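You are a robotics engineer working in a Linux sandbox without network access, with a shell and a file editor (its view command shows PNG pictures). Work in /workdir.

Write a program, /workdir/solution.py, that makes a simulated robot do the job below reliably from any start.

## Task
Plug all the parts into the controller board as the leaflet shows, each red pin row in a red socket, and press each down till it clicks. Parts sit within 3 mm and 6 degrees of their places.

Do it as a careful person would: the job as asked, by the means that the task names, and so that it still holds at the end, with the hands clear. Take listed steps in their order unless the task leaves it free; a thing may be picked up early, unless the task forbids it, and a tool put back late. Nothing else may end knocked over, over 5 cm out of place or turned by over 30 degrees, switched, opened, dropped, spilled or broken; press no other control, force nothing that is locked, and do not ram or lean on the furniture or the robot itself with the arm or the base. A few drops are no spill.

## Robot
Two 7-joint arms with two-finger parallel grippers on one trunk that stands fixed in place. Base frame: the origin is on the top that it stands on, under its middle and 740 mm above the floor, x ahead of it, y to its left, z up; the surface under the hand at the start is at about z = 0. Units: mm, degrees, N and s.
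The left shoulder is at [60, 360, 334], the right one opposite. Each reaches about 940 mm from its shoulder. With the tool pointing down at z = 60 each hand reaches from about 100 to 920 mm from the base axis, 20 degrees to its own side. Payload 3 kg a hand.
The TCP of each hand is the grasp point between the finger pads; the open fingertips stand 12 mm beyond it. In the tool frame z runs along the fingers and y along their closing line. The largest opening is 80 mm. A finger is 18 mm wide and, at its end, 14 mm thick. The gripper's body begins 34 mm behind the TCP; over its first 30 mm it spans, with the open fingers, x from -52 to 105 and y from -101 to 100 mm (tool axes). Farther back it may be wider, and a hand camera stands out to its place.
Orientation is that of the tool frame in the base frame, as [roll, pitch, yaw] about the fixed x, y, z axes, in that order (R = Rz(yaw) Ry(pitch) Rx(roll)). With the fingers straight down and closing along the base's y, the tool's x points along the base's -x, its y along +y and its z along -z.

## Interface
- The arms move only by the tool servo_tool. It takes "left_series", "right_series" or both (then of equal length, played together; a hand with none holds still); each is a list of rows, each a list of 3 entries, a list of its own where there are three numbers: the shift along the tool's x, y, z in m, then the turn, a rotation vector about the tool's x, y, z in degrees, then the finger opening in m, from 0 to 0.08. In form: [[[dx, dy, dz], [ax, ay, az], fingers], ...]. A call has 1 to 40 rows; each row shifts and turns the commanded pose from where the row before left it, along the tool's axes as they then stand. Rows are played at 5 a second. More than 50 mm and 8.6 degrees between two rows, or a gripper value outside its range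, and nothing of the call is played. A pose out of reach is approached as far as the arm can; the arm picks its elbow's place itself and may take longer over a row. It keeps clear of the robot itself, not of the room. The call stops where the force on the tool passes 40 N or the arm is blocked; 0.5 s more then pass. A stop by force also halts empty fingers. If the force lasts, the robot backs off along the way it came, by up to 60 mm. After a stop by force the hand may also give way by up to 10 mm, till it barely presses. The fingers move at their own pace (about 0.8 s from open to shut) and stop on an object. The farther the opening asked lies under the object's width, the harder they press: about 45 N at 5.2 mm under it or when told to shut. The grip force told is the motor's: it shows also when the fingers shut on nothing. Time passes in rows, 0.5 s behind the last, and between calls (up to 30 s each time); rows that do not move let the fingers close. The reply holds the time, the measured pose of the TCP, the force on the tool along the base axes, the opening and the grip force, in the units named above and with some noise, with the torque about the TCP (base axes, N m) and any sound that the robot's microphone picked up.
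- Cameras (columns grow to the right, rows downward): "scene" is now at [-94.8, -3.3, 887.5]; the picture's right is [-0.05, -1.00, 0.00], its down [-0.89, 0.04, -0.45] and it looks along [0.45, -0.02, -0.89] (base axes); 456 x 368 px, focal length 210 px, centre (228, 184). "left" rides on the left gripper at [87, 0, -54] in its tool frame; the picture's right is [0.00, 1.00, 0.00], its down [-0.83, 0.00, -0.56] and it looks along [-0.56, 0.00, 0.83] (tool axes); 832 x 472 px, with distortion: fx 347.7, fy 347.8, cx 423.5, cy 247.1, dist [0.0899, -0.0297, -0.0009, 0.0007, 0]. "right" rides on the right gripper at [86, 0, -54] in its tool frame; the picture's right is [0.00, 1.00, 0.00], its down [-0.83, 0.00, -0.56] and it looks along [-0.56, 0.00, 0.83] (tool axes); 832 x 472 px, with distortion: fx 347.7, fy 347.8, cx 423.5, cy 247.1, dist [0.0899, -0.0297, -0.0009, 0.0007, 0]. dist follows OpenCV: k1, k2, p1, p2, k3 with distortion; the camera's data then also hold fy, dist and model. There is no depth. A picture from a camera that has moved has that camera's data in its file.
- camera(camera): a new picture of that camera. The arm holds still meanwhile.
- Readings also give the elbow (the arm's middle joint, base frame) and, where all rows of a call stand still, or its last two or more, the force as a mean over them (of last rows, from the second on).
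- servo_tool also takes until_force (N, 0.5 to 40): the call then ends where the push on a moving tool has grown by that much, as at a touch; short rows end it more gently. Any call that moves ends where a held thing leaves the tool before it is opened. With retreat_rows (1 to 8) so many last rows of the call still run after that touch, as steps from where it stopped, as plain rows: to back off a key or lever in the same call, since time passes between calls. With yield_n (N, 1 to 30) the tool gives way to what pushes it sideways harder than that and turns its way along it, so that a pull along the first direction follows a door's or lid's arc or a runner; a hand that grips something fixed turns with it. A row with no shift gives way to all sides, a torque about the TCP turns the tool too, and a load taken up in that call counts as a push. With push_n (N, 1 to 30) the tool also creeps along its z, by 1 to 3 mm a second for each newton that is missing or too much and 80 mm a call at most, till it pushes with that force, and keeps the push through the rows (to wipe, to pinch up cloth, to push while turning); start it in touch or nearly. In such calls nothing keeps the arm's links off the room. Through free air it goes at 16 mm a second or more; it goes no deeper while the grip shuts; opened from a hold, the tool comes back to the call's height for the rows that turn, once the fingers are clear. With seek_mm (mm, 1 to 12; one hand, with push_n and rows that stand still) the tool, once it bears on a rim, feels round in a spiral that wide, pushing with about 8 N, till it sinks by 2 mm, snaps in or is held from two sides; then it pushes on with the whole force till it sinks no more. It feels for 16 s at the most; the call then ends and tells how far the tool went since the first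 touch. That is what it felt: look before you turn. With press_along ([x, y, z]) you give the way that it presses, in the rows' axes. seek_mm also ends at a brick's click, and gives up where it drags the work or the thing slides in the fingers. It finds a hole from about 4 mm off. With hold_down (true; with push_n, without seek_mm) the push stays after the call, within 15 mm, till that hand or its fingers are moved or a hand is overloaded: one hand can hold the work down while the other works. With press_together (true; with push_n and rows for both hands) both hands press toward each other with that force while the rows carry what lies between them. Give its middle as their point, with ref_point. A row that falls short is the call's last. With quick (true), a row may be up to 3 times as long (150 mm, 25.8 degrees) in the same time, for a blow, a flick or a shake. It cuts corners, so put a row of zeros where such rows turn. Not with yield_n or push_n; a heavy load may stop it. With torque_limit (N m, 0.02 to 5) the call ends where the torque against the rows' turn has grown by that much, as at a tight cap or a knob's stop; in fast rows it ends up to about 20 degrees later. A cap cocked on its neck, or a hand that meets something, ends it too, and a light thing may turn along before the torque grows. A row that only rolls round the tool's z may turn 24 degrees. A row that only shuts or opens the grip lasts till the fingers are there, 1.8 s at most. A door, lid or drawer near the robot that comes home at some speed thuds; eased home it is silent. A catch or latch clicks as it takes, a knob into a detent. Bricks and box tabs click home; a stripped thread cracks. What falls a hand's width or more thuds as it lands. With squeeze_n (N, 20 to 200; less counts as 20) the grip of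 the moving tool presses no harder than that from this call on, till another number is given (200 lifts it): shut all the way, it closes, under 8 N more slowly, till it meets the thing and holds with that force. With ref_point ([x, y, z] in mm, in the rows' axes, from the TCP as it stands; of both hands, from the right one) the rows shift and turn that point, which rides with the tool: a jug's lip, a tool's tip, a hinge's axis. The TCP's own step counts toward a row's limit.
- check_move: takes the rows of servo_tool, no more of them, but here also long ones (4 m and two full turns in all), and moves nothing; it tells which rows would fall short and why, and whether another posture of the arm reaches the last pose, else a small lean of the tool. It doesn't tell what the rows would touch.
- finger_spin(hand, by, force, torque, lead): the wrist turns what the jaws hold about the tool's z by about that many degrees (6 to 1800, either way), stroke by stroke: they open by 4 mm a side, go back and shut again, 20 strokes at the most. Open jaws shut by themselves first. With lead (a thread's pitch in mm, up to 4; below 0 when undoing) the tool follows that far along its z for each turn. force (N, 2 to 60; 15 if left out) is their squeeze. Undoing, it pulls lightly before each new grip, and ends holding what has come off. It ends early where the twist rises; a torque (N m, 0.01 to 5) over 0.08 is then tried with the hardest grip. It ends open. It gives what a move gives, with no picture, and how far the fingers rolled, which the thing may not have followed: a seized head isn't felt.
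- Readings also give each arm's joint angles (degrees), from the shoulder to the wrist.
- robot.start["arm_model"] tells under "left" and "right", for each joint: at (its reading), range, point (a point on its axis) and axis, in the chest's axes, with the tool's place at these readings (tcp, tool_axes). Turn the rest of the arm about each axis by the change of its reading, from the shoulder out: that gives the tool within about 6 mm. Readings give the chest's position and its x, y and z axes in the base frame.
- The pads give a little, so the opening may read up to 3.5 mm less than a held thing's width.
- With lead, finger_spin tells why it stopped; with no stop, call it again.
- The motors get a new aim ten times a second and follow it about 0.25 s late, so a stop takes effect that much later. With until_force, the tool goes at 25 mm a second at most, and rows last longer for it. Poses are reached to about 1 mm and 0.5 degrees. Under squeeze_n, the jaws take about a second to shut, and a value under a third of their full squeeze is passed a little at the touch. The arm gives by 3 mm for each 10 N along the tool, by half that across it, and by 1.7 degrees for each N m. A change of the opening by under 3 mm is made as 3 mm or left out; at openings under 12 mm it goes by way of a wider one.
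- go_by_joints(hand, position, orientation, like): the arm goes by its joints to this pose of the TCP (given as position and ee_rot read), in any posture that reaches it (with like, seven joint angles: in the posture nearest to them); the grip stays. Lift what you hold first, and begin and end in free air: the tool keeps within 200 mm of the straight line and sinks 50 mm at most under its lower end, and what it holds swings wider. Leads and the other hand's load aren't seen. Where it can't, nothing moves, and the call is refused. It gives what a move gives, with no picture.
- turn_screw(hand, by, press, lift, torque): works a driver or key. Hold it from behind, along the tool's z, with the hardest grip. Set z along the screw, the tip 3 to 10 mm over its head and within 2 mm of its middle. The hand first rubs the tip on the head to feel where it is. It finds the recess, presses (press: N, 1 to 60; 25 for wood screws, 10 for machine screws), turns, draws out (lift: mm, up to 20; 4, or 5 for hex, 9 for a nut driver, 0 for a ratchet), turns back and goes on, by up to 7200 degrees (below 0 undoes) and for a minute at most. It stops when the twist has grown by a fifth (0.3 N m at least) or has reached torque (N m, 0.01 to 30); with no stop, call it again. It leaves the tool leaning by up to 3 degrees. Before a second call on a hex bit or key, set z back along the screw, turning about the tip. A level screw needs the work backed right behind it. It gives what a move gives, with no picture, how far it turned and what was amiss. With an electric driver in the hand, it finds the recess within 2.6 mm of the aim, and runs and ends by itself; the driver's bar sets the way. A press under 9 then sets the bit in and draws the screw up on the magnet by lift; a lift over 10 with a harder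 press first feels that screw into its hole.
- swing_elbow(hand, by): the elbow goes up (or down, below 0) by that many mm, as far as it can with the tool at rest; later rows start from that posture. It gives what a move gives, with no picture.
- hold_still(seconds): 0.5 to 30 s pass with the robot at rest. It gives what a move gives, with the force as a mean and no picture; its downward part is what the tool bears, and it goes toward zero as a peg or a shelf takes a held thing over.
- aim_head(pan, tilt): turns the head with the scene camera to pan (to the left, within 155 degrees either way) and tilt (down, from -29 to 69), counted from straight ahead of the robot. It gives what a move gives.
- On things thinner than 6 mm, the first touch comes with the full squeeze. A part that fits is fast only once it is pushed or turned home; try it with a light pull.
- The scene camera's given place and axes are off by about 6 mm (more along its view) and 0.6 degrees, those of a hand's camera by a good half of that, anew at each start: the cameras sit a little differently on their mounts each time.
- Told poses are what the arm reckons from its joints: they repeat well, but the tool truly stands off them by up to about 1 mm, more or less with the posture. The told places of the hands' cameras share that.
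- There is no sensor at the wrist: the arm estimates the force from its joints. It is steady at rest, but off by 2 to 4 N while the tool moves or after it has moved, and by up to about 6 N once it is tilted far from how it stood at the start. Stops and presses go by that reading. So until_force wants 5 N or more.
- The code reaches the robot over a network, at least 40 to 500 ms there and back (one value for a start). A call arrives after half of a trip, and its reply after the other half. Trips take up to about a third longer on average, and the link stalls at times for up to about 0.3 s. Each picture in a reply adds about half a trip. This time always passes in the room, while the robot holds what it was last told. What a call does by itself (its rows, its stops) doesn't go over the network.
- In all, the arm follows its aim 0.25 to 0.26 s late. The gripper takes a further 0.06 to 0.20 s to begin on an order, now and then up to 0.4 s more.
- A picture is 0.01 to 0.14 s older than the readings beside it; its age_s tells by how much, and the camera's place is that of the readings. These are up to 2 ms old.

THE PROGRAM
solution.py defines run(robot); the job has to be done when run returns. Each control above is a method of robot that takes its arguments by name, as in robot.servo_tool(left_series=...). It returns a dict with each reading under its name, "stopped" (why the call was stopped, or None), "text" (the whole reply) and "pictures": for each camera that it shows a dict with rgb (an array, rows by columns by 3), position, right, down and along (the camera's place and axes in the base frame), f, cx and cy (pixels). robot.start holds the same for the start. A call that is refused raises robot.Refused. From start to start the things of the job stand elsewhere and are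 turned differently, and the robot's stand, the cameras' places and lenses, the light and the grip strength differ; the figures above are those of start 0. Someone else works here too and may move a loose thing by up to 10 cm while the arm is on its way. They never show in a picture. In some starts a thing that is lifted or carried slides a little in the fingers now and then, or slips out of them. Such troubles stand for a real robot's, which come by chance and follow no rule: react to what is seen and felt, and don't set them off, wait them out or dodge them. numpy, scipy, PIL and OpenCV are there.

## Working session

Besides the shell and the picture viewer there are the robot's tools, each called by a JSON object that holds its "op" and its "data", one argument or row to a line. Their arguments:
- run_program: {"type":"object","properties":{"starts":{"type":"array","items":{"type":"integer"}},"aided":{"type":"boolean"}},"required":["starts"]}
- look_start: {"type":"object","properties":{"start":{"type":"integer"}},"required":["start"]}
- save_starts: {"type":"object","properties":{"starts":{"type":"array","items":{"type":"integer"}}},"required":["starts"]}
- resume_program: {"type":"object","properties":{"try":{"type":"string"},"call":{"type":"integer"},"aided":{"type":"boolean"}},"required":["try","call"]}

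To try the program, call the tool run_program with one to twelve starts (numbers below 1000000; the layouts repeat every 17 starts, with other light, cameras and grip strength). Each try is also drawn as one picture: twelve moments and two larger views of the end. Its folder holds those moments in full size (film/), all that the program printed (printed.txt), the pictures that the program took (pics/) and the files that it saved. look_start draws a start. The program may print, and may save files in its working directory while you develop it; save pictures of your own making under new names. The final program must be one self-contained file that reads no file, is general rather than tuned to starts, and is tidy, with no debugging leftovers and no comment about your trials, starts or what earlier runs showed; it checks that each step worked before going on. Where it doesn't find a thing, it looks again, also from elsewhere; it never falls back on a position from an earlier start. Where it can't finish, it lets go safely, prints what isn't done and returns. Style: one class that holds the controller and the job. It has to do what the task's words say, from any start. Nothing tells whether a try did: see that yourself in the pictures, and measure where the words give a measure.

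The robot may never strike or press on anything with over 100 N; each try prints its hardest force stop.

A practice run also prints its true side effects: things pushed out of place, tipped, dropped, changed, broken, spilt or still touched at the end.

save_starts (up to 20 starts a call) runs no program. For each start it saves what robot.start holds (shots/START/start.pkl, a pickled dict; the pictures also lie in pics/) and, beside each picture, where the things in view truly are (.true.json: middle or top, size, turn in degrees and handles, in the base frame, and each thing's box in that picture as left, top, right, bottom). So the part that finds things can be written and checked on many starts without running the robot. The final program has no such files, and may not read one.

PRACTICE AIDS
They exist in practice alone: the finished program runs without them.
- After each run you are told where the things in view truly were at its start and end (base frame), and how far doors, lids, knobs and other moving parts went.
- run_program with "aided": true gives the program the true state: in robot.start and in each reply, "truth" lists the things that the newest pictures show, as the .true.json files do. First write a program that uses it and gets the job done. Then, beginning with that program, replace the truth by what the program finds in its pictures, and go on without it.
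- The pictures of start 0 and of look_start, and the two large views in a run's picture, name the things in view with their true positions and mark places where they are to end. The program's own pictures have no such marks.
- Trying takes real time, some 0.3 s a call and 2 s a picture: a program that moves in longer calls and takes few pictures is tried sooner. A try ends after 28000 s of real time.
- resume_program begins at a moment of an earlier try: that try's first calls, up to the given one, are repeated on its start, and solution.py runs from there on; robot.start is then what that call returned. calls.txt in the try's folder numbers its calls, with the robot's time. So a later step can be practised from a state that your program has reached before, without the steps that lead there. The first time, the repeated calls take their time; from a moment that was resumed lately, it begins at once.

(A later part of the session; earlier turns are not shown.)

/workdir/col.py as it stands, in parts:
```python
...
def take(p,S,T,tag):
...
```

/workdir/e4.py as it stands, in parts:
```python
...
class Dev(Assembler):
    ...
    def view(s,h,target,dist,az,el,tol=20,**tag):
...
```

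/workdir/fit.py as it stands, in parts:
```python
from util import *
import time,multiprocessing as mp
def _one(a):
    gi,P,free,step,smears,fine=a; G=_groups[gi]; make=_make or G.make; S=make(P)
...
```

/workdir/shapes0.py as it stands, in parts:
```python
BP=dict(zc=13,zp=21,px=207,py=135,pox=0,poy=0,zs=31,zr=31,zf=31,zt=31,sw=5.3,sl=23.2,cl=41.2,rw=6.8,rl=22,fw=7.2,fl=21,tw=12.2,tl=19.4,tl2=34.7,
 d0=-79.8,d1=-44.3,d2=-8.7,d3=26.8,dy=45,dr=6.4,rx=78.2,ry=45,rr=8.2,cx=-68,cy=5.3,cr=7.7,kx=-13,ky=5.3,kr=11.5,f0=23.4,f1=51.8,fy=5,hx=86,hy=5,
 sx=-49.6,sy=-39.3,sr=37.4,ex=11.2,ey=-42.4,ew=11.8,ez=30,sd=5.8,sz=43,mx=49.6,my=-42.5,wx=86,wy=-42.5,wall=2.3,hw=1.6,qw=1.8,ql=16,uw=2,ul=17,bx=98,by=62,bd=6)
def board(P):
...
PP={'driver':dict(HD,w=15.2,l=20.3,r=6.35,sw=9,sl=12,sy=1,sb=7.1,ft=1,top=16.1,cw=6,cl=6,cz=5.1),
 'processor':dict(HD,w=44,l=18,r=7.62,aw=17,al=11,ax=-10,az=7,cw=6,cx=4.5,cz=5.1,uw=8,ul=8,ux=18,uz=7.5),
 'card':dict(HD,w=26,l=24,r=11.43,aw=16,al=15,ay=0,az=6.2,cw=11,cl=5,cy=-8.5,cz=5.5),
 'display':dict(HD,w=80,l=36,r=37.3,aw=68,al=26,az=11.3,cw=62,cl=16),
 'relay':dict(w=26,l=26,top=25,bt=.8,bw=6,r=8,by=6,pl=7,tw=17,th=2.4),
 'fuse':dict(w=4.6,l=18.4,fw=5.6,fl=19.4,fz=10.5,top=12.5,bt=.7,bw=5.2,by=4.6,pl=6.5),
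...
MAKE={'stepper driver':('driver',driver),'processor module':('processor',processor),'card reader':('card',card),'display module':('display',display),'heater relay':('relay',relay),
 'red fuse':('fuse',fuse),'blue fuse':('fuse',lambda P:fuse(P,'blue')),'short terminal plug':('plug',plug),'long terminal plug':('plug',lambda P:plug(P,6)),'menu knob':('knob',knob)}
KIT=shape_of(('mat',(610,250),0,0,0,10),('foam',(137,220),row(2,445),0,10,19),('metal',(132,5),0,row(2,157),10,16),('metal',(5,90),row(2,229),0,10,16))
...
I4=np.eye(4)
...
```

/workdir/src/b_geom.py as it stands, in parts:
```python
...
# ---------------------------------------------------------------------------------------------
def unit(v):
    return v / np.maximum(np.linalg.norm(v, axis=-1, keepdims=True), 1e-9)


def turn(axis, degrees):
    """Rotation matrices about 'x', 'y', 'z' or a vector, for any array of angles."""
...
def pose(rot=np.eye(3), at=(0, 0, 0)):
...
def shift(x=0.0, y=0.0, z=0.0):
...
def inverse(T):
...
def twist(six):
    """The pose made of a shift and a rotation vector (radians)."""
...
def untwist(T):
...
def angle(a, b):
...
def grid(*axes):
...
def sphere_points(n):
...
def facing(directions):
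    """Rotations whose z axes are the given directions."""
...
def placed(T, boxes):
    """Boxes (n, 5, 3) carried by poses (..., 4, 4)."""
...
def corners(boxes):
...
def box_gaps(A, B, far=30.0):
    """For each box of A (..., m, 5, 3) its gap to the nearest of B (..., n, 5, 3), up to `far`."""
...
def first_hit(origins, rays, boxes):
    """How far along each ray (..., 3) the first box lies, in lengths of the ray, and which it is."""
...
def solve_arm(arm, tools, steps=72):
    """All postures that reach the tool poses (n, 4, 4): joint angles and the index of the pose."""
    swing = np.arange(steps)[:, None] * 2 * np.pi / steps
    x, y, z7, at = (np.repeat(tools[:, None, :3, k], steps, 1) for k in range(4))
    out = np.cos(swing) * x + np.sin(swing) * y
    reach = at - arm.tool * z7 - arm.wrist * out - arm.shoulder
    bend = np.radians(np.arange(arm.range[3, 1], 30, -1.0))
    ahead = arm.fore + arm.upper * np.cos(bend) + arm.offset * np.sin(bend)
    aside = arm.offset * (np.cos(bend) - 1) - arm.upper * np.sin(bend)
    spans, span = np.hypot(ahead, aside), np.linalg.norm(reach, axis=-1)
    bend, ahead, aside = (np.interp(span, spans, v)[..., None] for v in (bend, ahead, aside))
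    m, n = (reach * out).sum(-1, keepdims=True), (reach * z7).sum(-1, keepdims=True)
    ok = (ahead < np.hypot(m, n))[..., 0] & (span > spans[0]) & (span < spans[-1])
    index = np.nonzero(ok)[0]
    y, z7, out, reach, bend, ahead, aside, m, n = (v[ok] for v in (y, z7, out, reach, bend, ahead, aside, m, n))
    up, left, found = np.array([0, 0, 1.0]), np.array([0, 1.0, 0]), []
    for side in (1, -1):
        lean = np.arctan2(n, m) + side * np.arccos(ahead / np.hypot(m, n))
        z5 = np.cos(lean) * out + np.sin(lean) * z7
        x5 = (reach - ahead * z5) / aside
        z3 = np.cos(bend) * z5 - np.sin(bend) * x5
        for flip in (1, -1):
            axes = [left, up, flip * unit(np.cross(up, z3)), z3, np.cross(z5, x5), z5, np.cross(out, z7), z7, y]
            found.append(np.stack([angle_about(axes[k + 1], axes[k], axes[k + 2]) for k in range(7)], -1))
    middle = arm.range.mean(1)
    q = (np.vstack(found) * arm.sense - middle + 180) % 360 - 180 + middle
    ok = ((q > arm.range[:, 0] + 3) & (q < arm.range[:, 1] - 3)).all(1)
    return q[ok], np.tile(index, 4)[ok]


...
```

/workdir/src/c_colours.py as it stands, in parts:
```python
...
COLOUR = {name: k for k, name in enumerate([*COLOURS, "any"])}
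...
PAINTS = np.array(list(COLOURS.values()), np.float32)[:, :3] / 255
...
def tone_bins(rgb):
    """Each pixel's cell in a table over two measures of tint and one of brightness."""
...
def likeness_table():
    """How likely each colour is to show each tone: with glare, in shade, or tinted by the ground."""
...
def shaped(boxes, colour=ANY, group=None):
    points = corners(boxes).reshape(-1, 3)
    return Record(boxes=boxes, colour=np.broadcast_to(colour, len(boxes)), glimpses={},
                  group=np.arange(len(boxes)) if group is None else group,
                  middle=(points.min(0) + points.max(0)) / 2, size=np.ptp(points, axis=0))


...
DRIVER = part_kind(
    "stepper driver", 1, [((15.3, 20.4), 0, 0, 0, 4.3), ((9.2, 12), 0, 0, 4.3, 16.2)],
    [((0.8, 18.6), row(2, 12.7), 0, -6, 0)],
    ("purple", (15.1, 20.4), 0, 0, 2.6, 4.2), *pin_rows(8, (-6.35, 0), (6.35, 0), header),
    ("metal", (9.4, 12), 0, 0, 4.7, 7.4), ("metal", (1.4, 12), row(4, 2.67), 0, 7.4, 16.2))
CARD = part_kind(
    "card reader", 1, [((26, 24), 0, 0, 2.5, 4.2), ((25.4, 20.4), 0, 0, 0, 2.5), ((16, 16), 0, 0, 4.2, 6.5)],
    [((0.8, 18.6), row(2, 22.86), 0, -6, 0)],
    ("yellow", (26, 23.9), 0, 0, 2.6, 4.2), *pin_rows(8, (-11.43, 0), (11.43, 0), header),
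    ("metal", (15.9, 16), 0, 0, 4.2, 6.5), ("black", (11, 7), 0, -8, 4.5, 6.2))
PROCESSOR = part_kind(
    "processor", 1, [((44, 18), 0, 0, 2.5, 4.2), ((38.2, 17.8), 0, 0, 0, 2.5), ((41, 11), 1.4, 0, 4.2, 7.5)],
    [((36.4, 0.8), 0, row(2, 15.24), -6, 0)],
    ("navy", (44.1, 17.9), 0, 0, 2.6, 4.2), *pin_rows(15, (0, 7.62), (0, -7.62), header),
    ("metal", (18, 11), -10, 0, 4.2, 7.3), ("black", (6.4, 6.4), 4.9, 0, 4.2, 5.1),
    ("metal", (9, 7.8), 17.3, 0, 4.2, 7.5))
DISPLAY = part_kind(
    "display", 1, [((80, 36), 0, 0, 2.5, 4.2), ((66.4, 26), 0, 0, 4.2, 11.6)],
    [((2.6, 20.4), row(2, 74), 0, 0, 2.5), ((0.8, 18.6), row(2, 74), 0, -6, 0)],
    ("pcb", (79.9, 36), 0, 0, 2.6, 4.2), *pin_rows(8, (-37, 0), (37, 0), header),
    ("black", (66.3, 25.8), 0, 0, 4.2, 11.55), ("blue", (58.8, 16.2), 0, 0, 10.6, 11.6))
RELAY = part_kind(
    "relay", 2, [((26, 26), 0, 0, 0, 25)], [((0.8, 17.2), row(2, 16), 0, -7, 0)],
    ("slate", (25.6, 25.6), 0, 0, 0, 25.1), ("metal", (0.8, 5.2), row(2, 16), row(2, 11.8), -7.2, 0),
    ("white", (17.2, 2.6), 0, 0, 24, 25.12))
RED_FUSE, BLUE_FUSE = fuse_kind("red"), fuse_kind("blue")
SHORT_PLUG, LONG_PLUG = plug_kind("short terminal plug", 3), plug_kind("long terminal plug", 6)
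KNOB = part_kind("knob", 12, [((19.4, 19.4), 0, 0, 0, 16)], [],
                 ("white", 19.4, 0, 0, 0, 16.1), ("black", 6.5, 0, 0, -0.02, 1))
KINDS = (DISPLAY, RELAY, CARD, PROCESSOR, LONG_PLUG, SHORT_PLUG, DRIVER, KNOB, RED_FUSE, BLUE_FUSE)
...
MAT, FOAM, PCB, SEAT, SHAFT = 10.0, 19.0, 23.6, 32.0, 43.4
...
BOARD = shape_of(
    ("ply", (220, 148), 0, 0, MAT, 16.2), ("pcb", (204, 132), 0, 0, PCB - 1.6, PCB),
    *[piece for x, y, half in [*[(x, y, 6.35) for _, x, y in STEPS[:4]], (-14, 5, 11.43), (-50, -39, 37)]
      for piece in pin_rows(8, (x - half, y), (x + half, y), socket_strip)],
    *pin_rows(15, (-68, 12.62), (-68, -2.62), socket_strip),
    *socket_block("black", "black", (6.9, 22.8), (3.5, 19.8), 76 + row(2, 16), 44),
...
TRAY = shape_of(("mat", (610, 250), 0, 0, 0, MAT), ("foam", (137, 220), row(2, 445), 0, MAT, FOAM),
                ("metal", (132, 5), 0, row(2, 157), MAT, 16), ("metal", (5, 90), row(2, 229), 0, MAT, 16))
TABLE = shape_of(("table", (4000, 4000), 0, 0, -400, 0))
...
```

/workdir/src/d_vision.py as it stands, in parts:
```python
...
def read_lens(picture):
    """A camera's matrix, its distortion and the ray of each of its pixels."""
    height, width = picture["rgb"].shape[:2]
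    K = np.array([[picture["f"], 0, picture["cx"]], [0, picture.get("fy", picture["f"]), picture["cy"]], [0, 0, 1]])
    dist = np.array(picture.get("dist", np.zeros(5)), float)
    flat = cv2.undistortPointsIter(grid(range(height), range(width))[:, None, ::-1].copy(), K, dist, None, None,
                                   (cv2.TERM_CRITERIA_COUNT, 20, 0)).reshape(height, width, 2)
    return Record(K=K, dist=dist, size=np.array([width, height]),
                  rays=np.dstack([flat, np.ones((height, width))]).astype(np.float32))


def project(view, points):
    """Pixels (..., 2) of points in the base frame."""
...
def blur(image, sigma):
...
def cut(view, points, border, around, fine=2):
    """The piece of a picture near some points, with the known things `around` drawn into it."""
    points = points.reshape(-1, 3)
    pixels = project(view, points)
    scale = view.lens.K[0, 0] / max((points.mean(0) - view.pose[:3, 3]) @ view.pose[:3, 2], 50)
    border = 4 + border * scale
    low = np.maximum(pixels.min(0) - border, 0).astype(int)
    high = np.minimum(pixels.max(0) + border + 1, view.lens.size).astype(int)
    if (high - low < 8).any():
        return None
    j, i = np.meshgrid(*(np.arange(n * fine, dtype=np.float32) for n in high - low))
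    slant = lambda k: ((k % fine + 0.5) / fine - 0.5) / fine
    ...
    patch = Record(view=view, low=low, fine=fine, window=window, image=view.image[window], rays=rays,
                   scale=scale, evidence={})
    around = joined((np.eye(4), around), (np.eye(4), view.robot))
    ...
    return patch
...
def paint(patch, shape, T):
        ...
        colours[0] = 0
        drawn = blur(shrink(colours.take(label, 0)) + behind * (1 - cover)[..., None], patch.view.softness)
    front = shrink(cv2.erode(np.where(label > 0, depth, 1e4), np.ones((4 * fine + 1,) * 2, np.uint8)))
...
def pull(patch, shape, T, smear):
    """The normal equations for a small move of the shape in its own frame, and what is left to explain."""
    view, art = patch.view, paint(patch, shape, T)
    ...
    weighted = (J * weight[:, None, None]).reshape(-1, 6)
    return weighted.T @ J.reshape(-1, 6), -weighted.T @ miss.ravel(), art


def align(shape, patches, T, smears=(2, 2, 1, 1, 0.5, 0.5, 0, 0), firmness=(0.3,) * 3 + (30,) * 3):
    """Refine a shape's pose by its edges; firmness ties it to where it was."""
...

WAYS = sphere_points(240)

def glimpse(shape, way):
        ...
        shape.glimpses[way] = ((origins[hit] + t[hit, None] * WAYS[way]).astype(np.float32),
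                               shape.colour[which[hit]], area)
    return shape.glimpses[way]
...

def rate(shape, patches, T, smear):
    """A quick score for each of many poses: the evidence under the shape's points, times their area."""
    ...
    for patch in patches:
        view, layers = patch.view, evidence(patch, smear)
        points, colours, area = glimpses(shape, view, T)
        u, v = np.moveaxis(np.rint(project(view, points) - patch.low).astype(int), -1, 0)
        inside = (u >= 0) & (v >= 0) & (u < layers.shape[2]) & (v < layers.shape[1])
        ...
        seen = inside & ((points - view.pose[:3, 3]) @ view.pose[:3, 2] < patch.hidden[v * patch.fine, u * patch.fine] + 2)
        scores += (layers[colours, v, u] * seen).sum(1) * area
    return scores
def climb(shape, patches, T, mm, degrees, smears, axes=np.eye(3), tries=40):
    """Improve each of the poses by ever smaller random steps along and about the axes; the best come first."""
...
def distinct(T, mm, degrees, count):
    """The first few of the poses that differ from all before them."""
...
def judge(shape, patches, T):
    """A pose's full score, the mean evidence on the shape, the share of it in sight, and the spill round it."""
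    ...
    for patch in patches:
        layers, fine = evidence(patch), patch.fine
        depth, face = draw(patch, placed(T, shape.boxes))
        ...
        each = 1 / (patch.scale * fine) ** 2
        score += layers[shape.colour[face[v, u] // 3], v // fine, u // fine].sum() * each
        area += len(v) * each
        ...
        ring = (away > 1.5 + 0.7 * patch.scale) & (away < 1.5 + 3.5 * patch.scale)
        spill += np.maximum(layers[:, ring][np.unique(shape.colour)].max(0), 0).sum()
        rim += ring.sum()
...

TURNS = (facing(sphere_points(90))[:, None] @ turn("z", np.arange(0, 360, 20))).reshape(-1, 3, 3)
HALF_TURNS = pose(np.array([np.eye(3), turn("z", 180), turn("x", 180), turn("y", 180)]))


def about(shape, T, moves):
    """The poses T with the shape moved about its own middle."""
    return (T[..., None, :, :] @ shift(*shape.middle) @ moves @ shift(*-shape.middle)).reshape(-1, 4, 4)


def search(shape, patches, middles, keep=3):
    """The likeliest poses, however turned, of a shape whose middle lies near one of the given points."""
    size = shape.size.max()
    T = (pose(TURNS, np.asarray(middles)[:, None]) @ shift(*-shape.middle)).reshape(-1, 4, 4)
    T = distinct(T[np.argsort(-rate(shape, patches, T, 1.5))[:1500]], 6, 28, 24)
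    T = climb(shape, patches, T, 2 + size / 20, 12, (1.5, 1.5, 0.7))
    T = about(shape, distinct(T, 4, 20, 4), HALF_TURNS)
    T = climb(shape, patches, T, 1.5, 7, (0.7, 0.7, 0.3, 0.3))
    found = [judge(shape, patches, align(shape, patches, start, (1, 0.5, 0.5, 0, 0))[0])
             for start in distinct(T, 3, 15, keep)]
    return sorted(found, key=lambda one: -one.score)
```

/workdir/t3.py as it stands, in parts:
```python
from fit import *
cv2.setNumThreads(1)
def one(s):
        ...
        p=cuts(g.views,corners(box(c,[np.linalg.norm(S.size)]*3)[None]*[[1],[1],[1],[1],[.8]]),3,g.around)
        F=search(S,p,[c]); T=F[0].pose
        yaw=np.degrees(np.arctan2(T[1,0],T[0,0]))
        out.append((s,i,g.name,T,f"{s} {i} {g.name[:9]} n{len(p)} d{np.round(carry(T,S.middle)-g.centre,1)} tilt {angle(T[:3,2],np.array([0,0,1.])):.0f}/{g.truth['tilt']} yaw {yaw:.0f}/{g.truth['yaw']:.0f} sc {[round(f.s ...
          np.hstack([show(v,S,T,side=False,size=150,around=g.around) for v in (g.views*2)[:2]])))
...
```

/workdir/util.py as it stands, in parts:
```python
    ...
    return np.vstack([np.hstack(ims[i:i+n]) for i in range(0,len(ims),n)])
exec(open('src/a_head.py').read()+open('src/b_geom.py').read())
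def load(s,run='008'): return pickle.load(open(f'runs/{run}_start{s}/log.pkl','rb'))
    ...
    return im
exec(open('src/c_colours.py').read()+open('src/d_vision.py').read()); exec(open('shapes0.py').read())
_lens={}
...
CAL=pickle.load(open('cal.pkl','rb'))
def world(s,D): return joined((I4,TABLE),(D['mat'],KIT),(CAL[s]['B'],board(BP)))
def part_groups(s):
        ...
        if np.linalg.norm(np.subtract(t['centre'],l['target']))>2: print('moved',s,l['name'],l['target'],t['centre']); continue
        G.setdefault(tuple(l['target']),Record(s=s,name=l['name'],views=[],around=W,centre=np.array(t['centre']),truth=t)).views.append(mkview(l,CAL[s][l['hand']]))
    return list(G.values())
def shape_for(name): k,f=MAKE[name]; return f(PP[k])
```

```bash
cd /workdir && cat > src/a_head.py <<'E'
"""Plugs the parts of a controller kit into its board, in the order of the leaflet.

The hand cameras find the board and the parts by drawing box models of them into the pictures.
Each part is picked up as it lies, passed to the other hand if it has to be turned, lined up with
its socket by sight and pressed down until it clicks. Lengths are in mm and angles in degrees.
"""
from functools import cache
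from types import SimpleNamespace as Record

import cv2
import numpy as np
from scipy.ndimage import gaussian_filter
from scipy.optimize import least_squares
from scipy.sparse.csgraph import dijkstra
from scipy.spatial import ConvexHull
from scipy.spatial.transform import Rotation
E
python3 - <<'E'
s=open('src/d_vision.py').read()
# --- cut
s=s.replace("""                   scale=scale, evidence={})""","""                   scale=scale, tones=None, layers={})""")
s=s.replace("patch.view.softness","0.8")
a=s.index("def align("); b=s.index("WAYS = sphere_points")
s=s[:a]+'''def align(shape, patches, T, mm, degrees, axes=np.eye(3), smears=(1, 0.5, 0.5, 0, 0), expected=None):
    """Refine a shape's pose by its edges; mm and degrees tell how far off the expected pose may be."""
    expected = T if expected is None else expected
    into = axes.T @ expected[:3, :3]
    A = np.block([[into, -into @ np.cross(np.eye(3), shape.middle)], [np.zeros((3, 3)), into]])
    A = A * (5 / np.r_[np.broadcast_to(mm, 3), np.radians(np.broadcast_to(degrees, 3))])[:, None]
    for smear in smears:
        H, g = A.T @ A, -A.T @ A @ untwist(inverse(expected) @ T)
        for patch in patches:
            h, pulled = pull(patch, shape, T, smear)
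            H, g = H + h, g + pulled
        step = 1.25 * np.linalg.solve(H, g)
        T = T @ twist(step / max(1, np.linalg.norm(step[:3]) / 2.5, np.linalg.norm(step[3:]) / 0.15))
    return T


def even_light(patch, expected):
    """The patch's picture with the light's tint and the shadows taken out, as told by the ground."""
    plain, lens = expected <= COLOUR["foam"], patch.view.lens
    gain = np.log((patch.image + 0.02) / (PAINTS[expected * plain] + 0.02))
    fits = plain & (np.ptp(gain - lens.light, axis=-1) < 0.35)
    usual = np.median(gain[fits], 0) if fits.sum() > 300 else lens.light
    if fits.sum() > 30000:
        lens.light = usual
    gain -= usual
    weight = (plain & (np.ptp(gain, axis=-1) < 0.15) & (np.abs(gain.mean(-1)) < 0.9)).astype(np.float32)
    small = cv2.resize(np.dstack([gain * weight[..., None], weight]), None, fx=0.25, fy=0.25,
                       interpolation=cv2.INTER_AREA)
    small = cv2.resize(blur(small, max(1, 1.5 * patch.scale)), expected.shape[::-1])
    return (patch.image + 0.02) / np.exp(usual + small[..., :3] / (small[..., 3:] + 0.01)) - 0.02


def evidence(patch, colours, smear=0.0):
    """For each of the colours and each pixel, how much likelier that colour is than what should be there."""
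    likeness = likeness_table()
    if patch.tones is None:
        expected = patch.expected[::patch.fine, ::patch.fine]
        reach = np.ones((2 * int(0.8 * patch.scale + 1.5) + 1,) * 2, np.uint8)
        patch.tones = tone_bins(even_light(patch, expected))
        patch.usual = np.full(expected.shape, -2.3, np.float32)
        for k in np.unique(expected):
            usual = likeness[k].take(patch.tones)
            if k == COLOUR["foam"]:
                usual = np.maximum(usual, likeness[COLOUR["black"]].take(patch.tones) - 2)
            near = cv2.dilate((expected == k).astype(np.uint8), reach) > 0
            np.maximum(patch.usual, usual, out=patch.usual, where=near)
    key = (tuple(colours), smear)
    if key not in patch.layers:
        patch.layers[key] = np.array([blur(np.clip(likeness[k].take(patch.tones) - patch.usual, -3, 3),
                                           smear * patch.scale) for k in colours])
    return patch.layers[key]


'''+s[b:]
s=s.replace("-weighted.T @ miss.ravel(), art","-weighted.T @ miss.ravel()").replace(", and what is left to explain.",".")
s=s.replace("""    return Record(K=K, dist=dist, size=np.array([width, height]),""","""    return Record(K=K, dist=dist, size=np.array([width, height]), light=np.zeros(3, np.float32),""")
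s=s.replace("shape.colour[which[hit]], area)","shape.tint[which[hit]], area)")
s=s.replace("view, layers = patch.view, evidence(patch, smear)","view, layers = patch.view, evidence(patch, shape.palette, smear)")
a=s.index("        u, v = np.moveaxis(np.rint(project"); b=s.index("        scores += (layers[colours, v, u]")
s=s[:a]+"        v, u, seen = sighted(patch, points)\n"+s[b:]
s=s.replace("def rate(",'''def sighted(patch, points):
    """The rows and columns of points in a patch, and which of the points are in sight."""
    view, (height, width) = patch.view, patch.image.shape[:2]
    u, v = np.moveaxis(np.rint(project(view, points) - patch.low).astype(int), -1, 0)
    depth = (points - view.pose[:3, 3]) @ view.pose[:3, 2]
    inside = (u >= 0) & (v >= 0) & (u < width) & (v < height) & (depth > 20)
    u, v = u * inside, v * inside
    return v, u, inside & (depth < patch.hidden[v * patch.fine, u * patch.fine] + 1.5)


def rate(''')
s=s.replace("layers, fine = evidence(patch), patch.fine","layers, fine = evidence(patch, shape.palette), patch.fine")
s=s.replace("layers[shape.colour[face[v, u] // 3], v // fine","layers[shape.tint[face[v, u] // 3], v // fine")
s=s.replace("layers[:, ring][np.unique(shape.colour)].max(0)","layers[:, ring].max(0)")
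s=s[:s.index("TURNS = (facing")]+'''TURNS = (facing(sphere_points(90))[:, None] @ turn("z", np.arange(0, 360, 20))).reshape(-1, 3, 3)
HALF_TURNS = pose(np.array([np.eye(3), turn("z", 180), turn("x", 180), turn("y", 180)]))


def about(shape, T, moves):
    """The poses T with the shape moved about its own middle."""
    return (T[..., None, :, :] @ shift(*shape.middle) @ moves @ shift(*-shape.middle)).reshape(-1, 4, 4)


def middle_of(kind, T):
    return T[..., :3, :3] @ kind.shape.middle + T[..., :3, 3]


def rests(kind):
    """The poses in which a part can lie on a level floor at height 0, with its middle over the origin."""
    if kind.rests is None:
        weight = kind.hull[:, 4].prod(1) @ kind.hull[:, 3] / kind.hull[:, 4].prod(1).sum()
        faces, found = ConvexHull(corners(kind.hull).reshape(-1, 3)).equations, []
        for face in faces:
            foot = weight - (face[:3] @ weight + face[3]) * face[:3]
            if (faces[:, :3] @ foot + faces[:, 3]).max() < 0.02 and all(
                    angle(face[:3] @ kind.twins[:, :3, :3], -T[2, :3]).min() > 4 for T in found):
                rot = facing(-face[:3]).T
                found.append(pose(rot, np.r_[-(rot @ kind.shape.middle)[:2], -face[3]]))
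        kind.rests = np.array(found)
    return kind.rests


def floor_heights(points, ground):
    """The height of the ground under points (..., 2)."""
    above = np.concatenate([points, np.full(points.shape[:-1] + (1,), 100.0)], -1)
    return 100 - first_hit(above, -UP, ground)[0]


def refine(kind, patches, T, level):
    """Fit a part's edges; one that lies level on a floor can only slide and spin."""
    doubts = ((3, 3, 0.5), (1, 1, 10)) if level else (3, 10)
    found = judge(kind.shape, patches, align(kind.shape, patches, T, *doubts))
    if len(kind.twins) == 1:
        flipped = judge(kind.shape, patches, found.pose @ HALF_TURNS[1])
        found, flipped = sorted([found, flipped], key=lambda one: -one.score)
        found.margin = found.score - flipped.score
    found.level = level
    return found


def search_level(kind, patches, spot, ground):
    """The likeliest poses of a part that lies flat near a spot, or is stuck upright into the foam."""
    shape, T = kind.shape, []
    for floor in np.unique(np.round(floor_heights(spot[:2] + grid((-9, 0, 9), (-9, 0, 9)), ground))):
        T += list(shift(z=floor) @ rests(kind)) + [shift(*-shape.middle[:2], floor)] * int(floor == FOAM)
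    step = shape.size.max() / 8 + 1
    moves = grid((-step, 0, step), (-step, 0, step), np.arange(0, 360, 12))
    T = (pose(turn("z", moves[:, 2]), moves * [1, 1, 0] + [*spot[:2], 0])[:, None] @ np.array(T)).reshape(-1, 4, 4)
    T = distinct(T[np.argsort(-rate(shape, patches, T, 1.5))[:600]], 6, 14, 24)
    T = climb(shape, patches, T, (step, step, 0), (0, 0, 7), (1.5, 0.7, 0.7, 0.3, 0.3), tries=24)
    return [refine(kind, patches, start, True) for start in distinct(T, 2, 8, 3)]


def search_free(kind, patches, middles):
    """The likeliest poses, however turned, of a part whose middle lies near one of the given points."""
    shape = kind.shape
    T = (pose(TURNS, np.asarray(middles)[:, None]) @ shift(*-shape.middle)).reshape(-1, 4, 4)
    T = distinct(T[np.argsort(-rate(shape, patches, T, 1.5))[:1500]], 6, 28, 24)
    T = climb(shape, patches, T, 2 + shape.size.max() / 20, 12, (1.5, 1.5, 0.7, 0.7))
    T = climb(shape, patches, about(shape, distinct(T, 4, 20, 5), HALF_TURNS), 1.5, 7, (0.7, 0.7, 0.3, 0.3))
    return [refine(kind, patches, start, False) for start in distinct(T, 3, 15, 3)]


def best_resting(kind, found, ground):
    """The best of the found poses, by the pictures and by whether the ground would carry the part so."""
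    for one in found:
        gaps = box_gaps(placed(one.pose, kind.hull), ground)
        in_foam = one.pose[2, 2] > 0.98 and one.pose[2, 3] > FOAM - 2
        sunk = -gaps[:kind.solid if in_foam else None].min()
        amiss = max(0, sunk - 1.2) + max(0, gaps.min() - 1.2)
        one.worth = one.score - abs(one.score) * (0.05 * min(amiss, 8) + 0.05 * (not one.level))
    return max(found, key=lambda one: one.worth)


def search(kind, patches, spot, ground):
    """The likeliest pose of a part that lies near a spot."""
    found = search_level(kind, patches, spot, ground)
    middles = [spot, middle_of(kind, max(found, key=lambda one: one.score).pose) + 2 * UP]
    return best_resting(kind, found + search_free(kind, patches, middles), ground)
'''
open('src/d_vision.py','w').write(s)
s=open('src/c_colours.py').read()
s=s.replace("""    return Record(boxes=boxes, colour=np.broadcast_to(colour, len(boxes)), glimpses={},
""","""    palette, tint = np.unique(np.broadcast_to(colour, len(boxes)), return_inverse=True)
    return Record(boxes=boxes, colour=palette[tint], palette=palette, tint=tint, glimpses={},
""")
open('src/c_colours.py','w').write(s)
s=open('src/b_geom.py').read()
s=s.replace("def unit(v):","UP = np.array([0, 0, 1.0])\n\n\ndef unit(v):").replace("up, left, found = np.array([0, 0, 1.0]), np.array([0, 1.0, 0]), []","left, found = np.array([0, 1.0, 0]), []").replace("[left, up, flip * unit(np.cross(up, z3))","[left, UP, flip * unit(np.cross(UP, z3))")
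open('src/b_geom.py','w').write(s)
s=open('util.py').read()
s=s.replace("; exec(open('shapes0.py').read())","; I4=np.eye(4)").replace("(D['mat'],KIT),(CAL[s]['B'],board(BP))","(D['mat'],TRAY),(CAL[s]['B'],BOARD)")
s=s.replace("def shape_for(name): k,f=MAKE[name]; return f(PP[k])","""KN={'stepper driver':DRIVER,'processor module':PROCESSOR,'card reader':CARD,'display module':DISPLAY,'heater relay':RELAY,'red fuse':RED_FUSE,'blue fuse':BLUE_FUSE,'short terminal plug':SHORT_PLUG,'long terminal plug':LONG_PLUG,'menu knob':KNOB}
def shape_for(name): return KN[name].shape""").replace("around=W,","around=W,ground=np.vstack([TABLE.boxes,placed(D['mat'],TRAY.boxes)]),")
open('util.py','w').write(s)
s=open('t3.py').read()
s=s.replace("from fit import *","from util import *\nimport time,multiprocessing as mp\nlikeness_table()").replace("F=search(S,p,[c]); T=F[0].pose","F=[search(KN[g.name],p,c,g.ground)]; T=F[0].pose")
s=s.replace("sc {[round(f.score) for f in F]}","L{int(F[0].level)} sc {F[0].score:.0f} mg {getattr(F[0],'margin',0):.0f}")
open('t3.py','w').write(s)
E
export OMP_NUM_THREADS=1 OPENBLAS_NUM_THREADS=1; time python3 t3.py && cat t3.log; python3 - <<'E'
from util import *
for k in KINDS: print(k.name,np.round(angle(rests(k)[:,:3,2],UP)))
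E
```

```text
moved 9 stepper driver [191.0, 461.0, 9.0] [151.0, 508.0, 9.0]
1 4 blue fuse n2 d[ 1.  -0.   0.5] tilt 87/87 yaw -103/78 L1 sc 1438 mg 0 m2.5 sp0.04 0.6s
9 2 blue fuse n2 d[1.5 1.6 0.7] tilt 87/87 yaw -151/29 L1 sc 1561 mg 0 m2.7 sp0.00 0.5s
12 2 blue fuse n2 d[ 1.2  1.3 -0.1] tilt 0/0 yaw 90/-90 L1 sc 665 mg 0 m2.2 sp0.00 0.6s
4 5 card read n2 d[ 0.5 -0.3 -0.1] tilt 24/26 yaw -127/-127 L0 sc 2961 mg 1327 m2.3 sp0.39 1.2s
8 4 card read n2 d[ 1.4  0.  -0.7] tilt 0/0 yaw -0/0 L1 sc 2734 mg 1346 m2.4 sp0.00 1.2s
0 1 display m n2 d[-0.8 -2.   0.1] tilt 0/0 yaw -90/-90 L1 sc 11998 mg 618 m2.2 sp0.23 4.3s
4 2 display m n1 d[ 0.1 -0.7  0.2] tilt 1/0 yaw -90/-90 L1 sc 6854 mg 402 m2.3 sp0.00 2.4s
8 1 display m n2 d[ 0.7 -1.3  0.2] tilt 20/20 yaw 123/123 L0 sc 11836 mg 326 m2.4 sp0.12 3.4s
13 1 display m n2 d[0.7 0.8 0.4] tilt 18/17 yaw -55/-56 L0 sc 11383 mg 628 m2.3 sp0.15 3.5s
14 1 display m n2 d[-0.2 -0.8  0. ] tilt 1/0 yaw -90/-90 L1 sc 12983 mg 605 m2.4 sp0.00 3.2s
0 4 heater re n2 d[ 0.3 -0.4 -0.2] tilt 90/90 yaw -174/-171 L1 sc 5292 mg 0 m2.7 sp0.20 0.9s
4 4 heater re n2 d[ 4.1 -0.3  6.9] tilt 179/0 yaw 88/-90 L1 sc 3703 mg 0 m1.9 sp0.14 1.0s
9 3 heater re n2 d[5.9 1.4 7.1] tilt 179/0 yaw 89/-90 L1 sc 3498 mg 0 m1.8 sp0.13 0.9s
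14 3 heater re n2 d[ 0.1 -0.2 -0.2] tilt 89/90 yaw -50/13 L1 sc 5336 mg 0 m2.6 sp0.07 0.9s
0 6 long term n2 d[-0.2 -0.2 -3.9] tilt 88/90 yaw 176/-6 L0 sc 2400 mg 0 m1.9 sp0.29 1.4s
1 5 long term n2 d[ 0.4 -0.1  0.7] tilt 0/0 yaw 90/-90 L1 sc 2252 mg 0 m2.2 sp0.00 1.4s
8 5 long term n2 d[0.9 0.4 0.2] tilt 0/0 yaw 90/-90 L1 sc 2443 mg 0 m2.5 sp0.00 0.8s
9 5 long term n2 d[ 1.8  1.1 -0.4] tilt 180/180 yaw 71/-109 L1 sc 1880 mg 0 m1.9 sp0.00 0.8s
1 6 menu knob n2 d[ 0.1 -0.3 -0.4] tilt 0/0 yaw 13/-90 L1 sc 1485 mg 0 m1.8 sp0.00 0.9s
4 6 menu knob n2 d[ 0.8  0.3 -0.3] tilt 0/0 yaw -176/-90 L1 sc 1574 mg 0 m1.9 sp0.00 0.6s
4 1 processor n2 d[ 0.3 -0.2 -1.1] tilt 1/0 yaw -90/-90 L1 sc 3081 mg 3742 m2.0 sp0.00 1.9s
9 1 processor n2 d[ 0.9 -0.7 -1. ] tilt 0/0 yaw -90/-90 L1 sc 3038 mg 3476 m2.0 sp0.00 1.2s
1 8 red fuse n1 d[ 0.7 -0.3  0.3] tilt 87/87 yaw -137/44 L1 sc 658 mg 0 m2.3 sp0.00 0.3s
8 3 red fuse n2 d[ 1.4  0.2 -0.1] tilt 87/87 yaw 90/-88 L1 sc 1659 mg 0 m2.8 sp0.12 0.6s
9 0 red fuse n2 d[ 1.6 -0.7  0.3] tilt 87/87 yaw -142/35 L1 sc 1554 mg 0 m2.7 sp0.01 0.5s
12 1 red fuse n2 d[0.9 0.9 0.4] tilt 87/87 yaw 76/-105 L1 sc 1546 mg 0 m2.6 sp0.08 0.5s
13 2 red fuse n2 d[0.4 1.4 0.6] tilt 87/90 yaw -1/-1 L1 sc 1568 mg 0 m2.6 sp0.14 0.5s
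14 2 red fuse n2 d[-0.2  0.2  0.1] tilt 87/87 yaw -112/67 L1 sc 1305 mg 0 m2.2 sp0.11 0.5s
0 5 short ter n2 d[ 0.1 -0.6 -0.7] tilt 90/90 yaw 117/118 L1 sc 1625 mg 0 m2.4 sp0.00 0.9s
1 7 short ter n1 d[ 0.  -0.7 -0.5] tilt 90/90 yaw -49/-50 L1 sc 773 mg 0 m2.5 sp0.00 0.6s
4 7 short ter n2 d[ 0.2 -0.1 -0.5] tilt 90/90 yaw -97/-97 L1 sc 1489 mg 0 m2.2 sp0.00 0.6s
8 6 short ter n1 d[ 0.9 -0.2 -0.4] tilt 90/90 yaw -86/-86 L1 sc 861 mg 0 m2.2 sp0.00 0.3s
9 4 short ter n2 d[ 2.   1.6 -0.5] tilt 90/90 yaw -135/-135 L1 sc 1450 mg 0 m2.2 sp0.25 0.5s
12 3 short ter n2 d[0.9 1.1 0.1] tilt 0/0 yaw -90/-90 L1 sc 1184 mg 0 m2.3 sp0.00 0.6s
12 4 short ter n1 d[ 0.7  1.1 -0.5] tilt 90/90 yaw -154/-154 L1 sc 785 mg 0 m2.6 sp0.00 0.3s
13 3 short ter n2 d[0.3 1.  0.6] tilt 90/90 yaw 39/39 L1 sc 1310 mg 0 m2.0 sp0.00 0.6s
14 4 short ter n2 d[ 0.7  0.4 -0.7] tilt 90/90 yaw -174/-179 L1 sc 1317 mg 0 m2.0 sp0.00 0.5s
0 0 stepper d n2 d[-0.8 -1.1  0.7] tilt 0/0 yaw -90/-90 L1 sc 597 mg 750 m0.9 sp0.00 1.3s
0 2 stepper d n1 d[-0.4 -2.5  0.2] tilt 105/105 yaw 66/68 L1 sc 738 mg 216 m2.0 sp0.47 0.4s
0 3 stepper d n1 d[-0.6 -1.8  0.3] tilt 105/105 yaw 43/45 L1 sc 541 mg 288 m1.3 sp0.01 0.4s
1 0 stepper d n2 d[-1.2 -0.8  0.5] tilt 105/105 yaw -151/-151 L1 sc 1353 mg 358 m1.8 sp0.37 1.2s
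1 1 stepper d n2 d[-0.  -0.3  0.8] tilt 105/105 yaw -20/-20 L1 sc 1350 mg 904 m1.8 sp0.06 0.7s
1 2 stepper d n2 d[-0.5 -0.1  0.6] tilt 1/0 yaw -90/-90 L1 sc 723 mg 820 m1.1 sp0.00 0.6s
1 3 stepper d n2 d[ 0.4 -0.1  1.8] tilt 62/58 yaw 85/96 L0 sc 1489 mg 403 m1.9 sp0.43 0.8s
4 0 stepper d n2 d[ 0.2 -0.3 -0.1] tilt 105/105 yaw 89/89 L1 sc 1633 mg 445 m2.3 sp0.11 0.7s
4 3 stepper d n1 d[-1.  -0.4  0.4] tilt 105/105 yaw 13/13 L1 sc 757 mg 306 m1.8 sp0.61 0.4s
8 0 stepper d n2 d[-0.1 -0.6  0.8] tilt 0/0 yaw -91/-90 L1 sc 539 mg 764 m0.8 sp0.00 0.6s
8 2 stepper d n1 d[ 0.7 -0.9  0. ] tilt 105/105 yaw 42/44 L1 sc 738 mg 190 m2.1 sp0.01 0.4s
12 0 stepper d n2 d[0.4 0.1 0.4] tilt 114/113 yaw -173/-173 L0 sc 660 mg 705 m0.9 sp0.18 0.6s
13 0 stepper d n2 d[1.3 0.5 0.1] tilt 179/180 yaw 179/179 L1 sc 1318 mg 536 m2.0 sp0.00 0.6s
14 0 stepper d n2 d[-0.1 -0.7  0.5] tilt 103/100 yaw 83/83 L1 sc 1648 mg 470 m2.2 sp0.18 0.6sdisplay [180.  44.  73.  73.  44.   0.]
relay [ 90.  90. 180.   0.]
card reader [ 72.  72.   0.  83.  90.  83.  90.  90.  90. 180.]
processor [ 66.  66.   0.  88.  88.  90.  90. 180.]
long terminal plug [ 90.  90. 180.   0.]
short terminal plug [ 90.  90. 180.   0.]
stepper driver [180. 109. 104. 109. 104.   0.]
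knob [  0.  90. 180.]
red fuse [ 88.  87.   0. 180.]
blue fuse [ 88.  87.   0. 180.]
real	0m28.517s
user	0m53.050s
sys	0m0.410s
```

```bash
cd /workdir && ls && ls src runs && wc -l src/*
```

```text
base.py
bp.pkl
bp2.pkl
build.py
cal.pkl
col.pkl
col.py
col2.py
e1.py
e2.py
e3.py
e4.py
fb.log
fb.py
ff.py
fit.py
fp.pkl
fp.py
he.pkl
he.py
kin.py
mont.py
old_c.py
old_d.py
pics
pp.pkl
runs
seed.pkl
seed.py
sh.py
shapes0.py
shots
solution.py
src
start0
t1.py
t2.py
t3.log
t3.pkl
t3.py
util.py
runs:
002_start1
003_start0
004_start0
005_start1
006_start0
006_start13
006_start16
007_start1
008_start0
008_start1
008_start12
008_start13
008_start14
008_start4
008_start8
008_start9
009_start1
009_start12
009_start8
009_start9
010_start12
010_start8
010_start9

src:
a_head.py
b_geom.py
c_colours.py
d_vision.py
f_motion.py
   16 src/a_head.py
  243 src/b_geom.py
  186 src/c_colours.py
  369 src/d_vision.py
  209 src/f_motion.py
 1023 total
```

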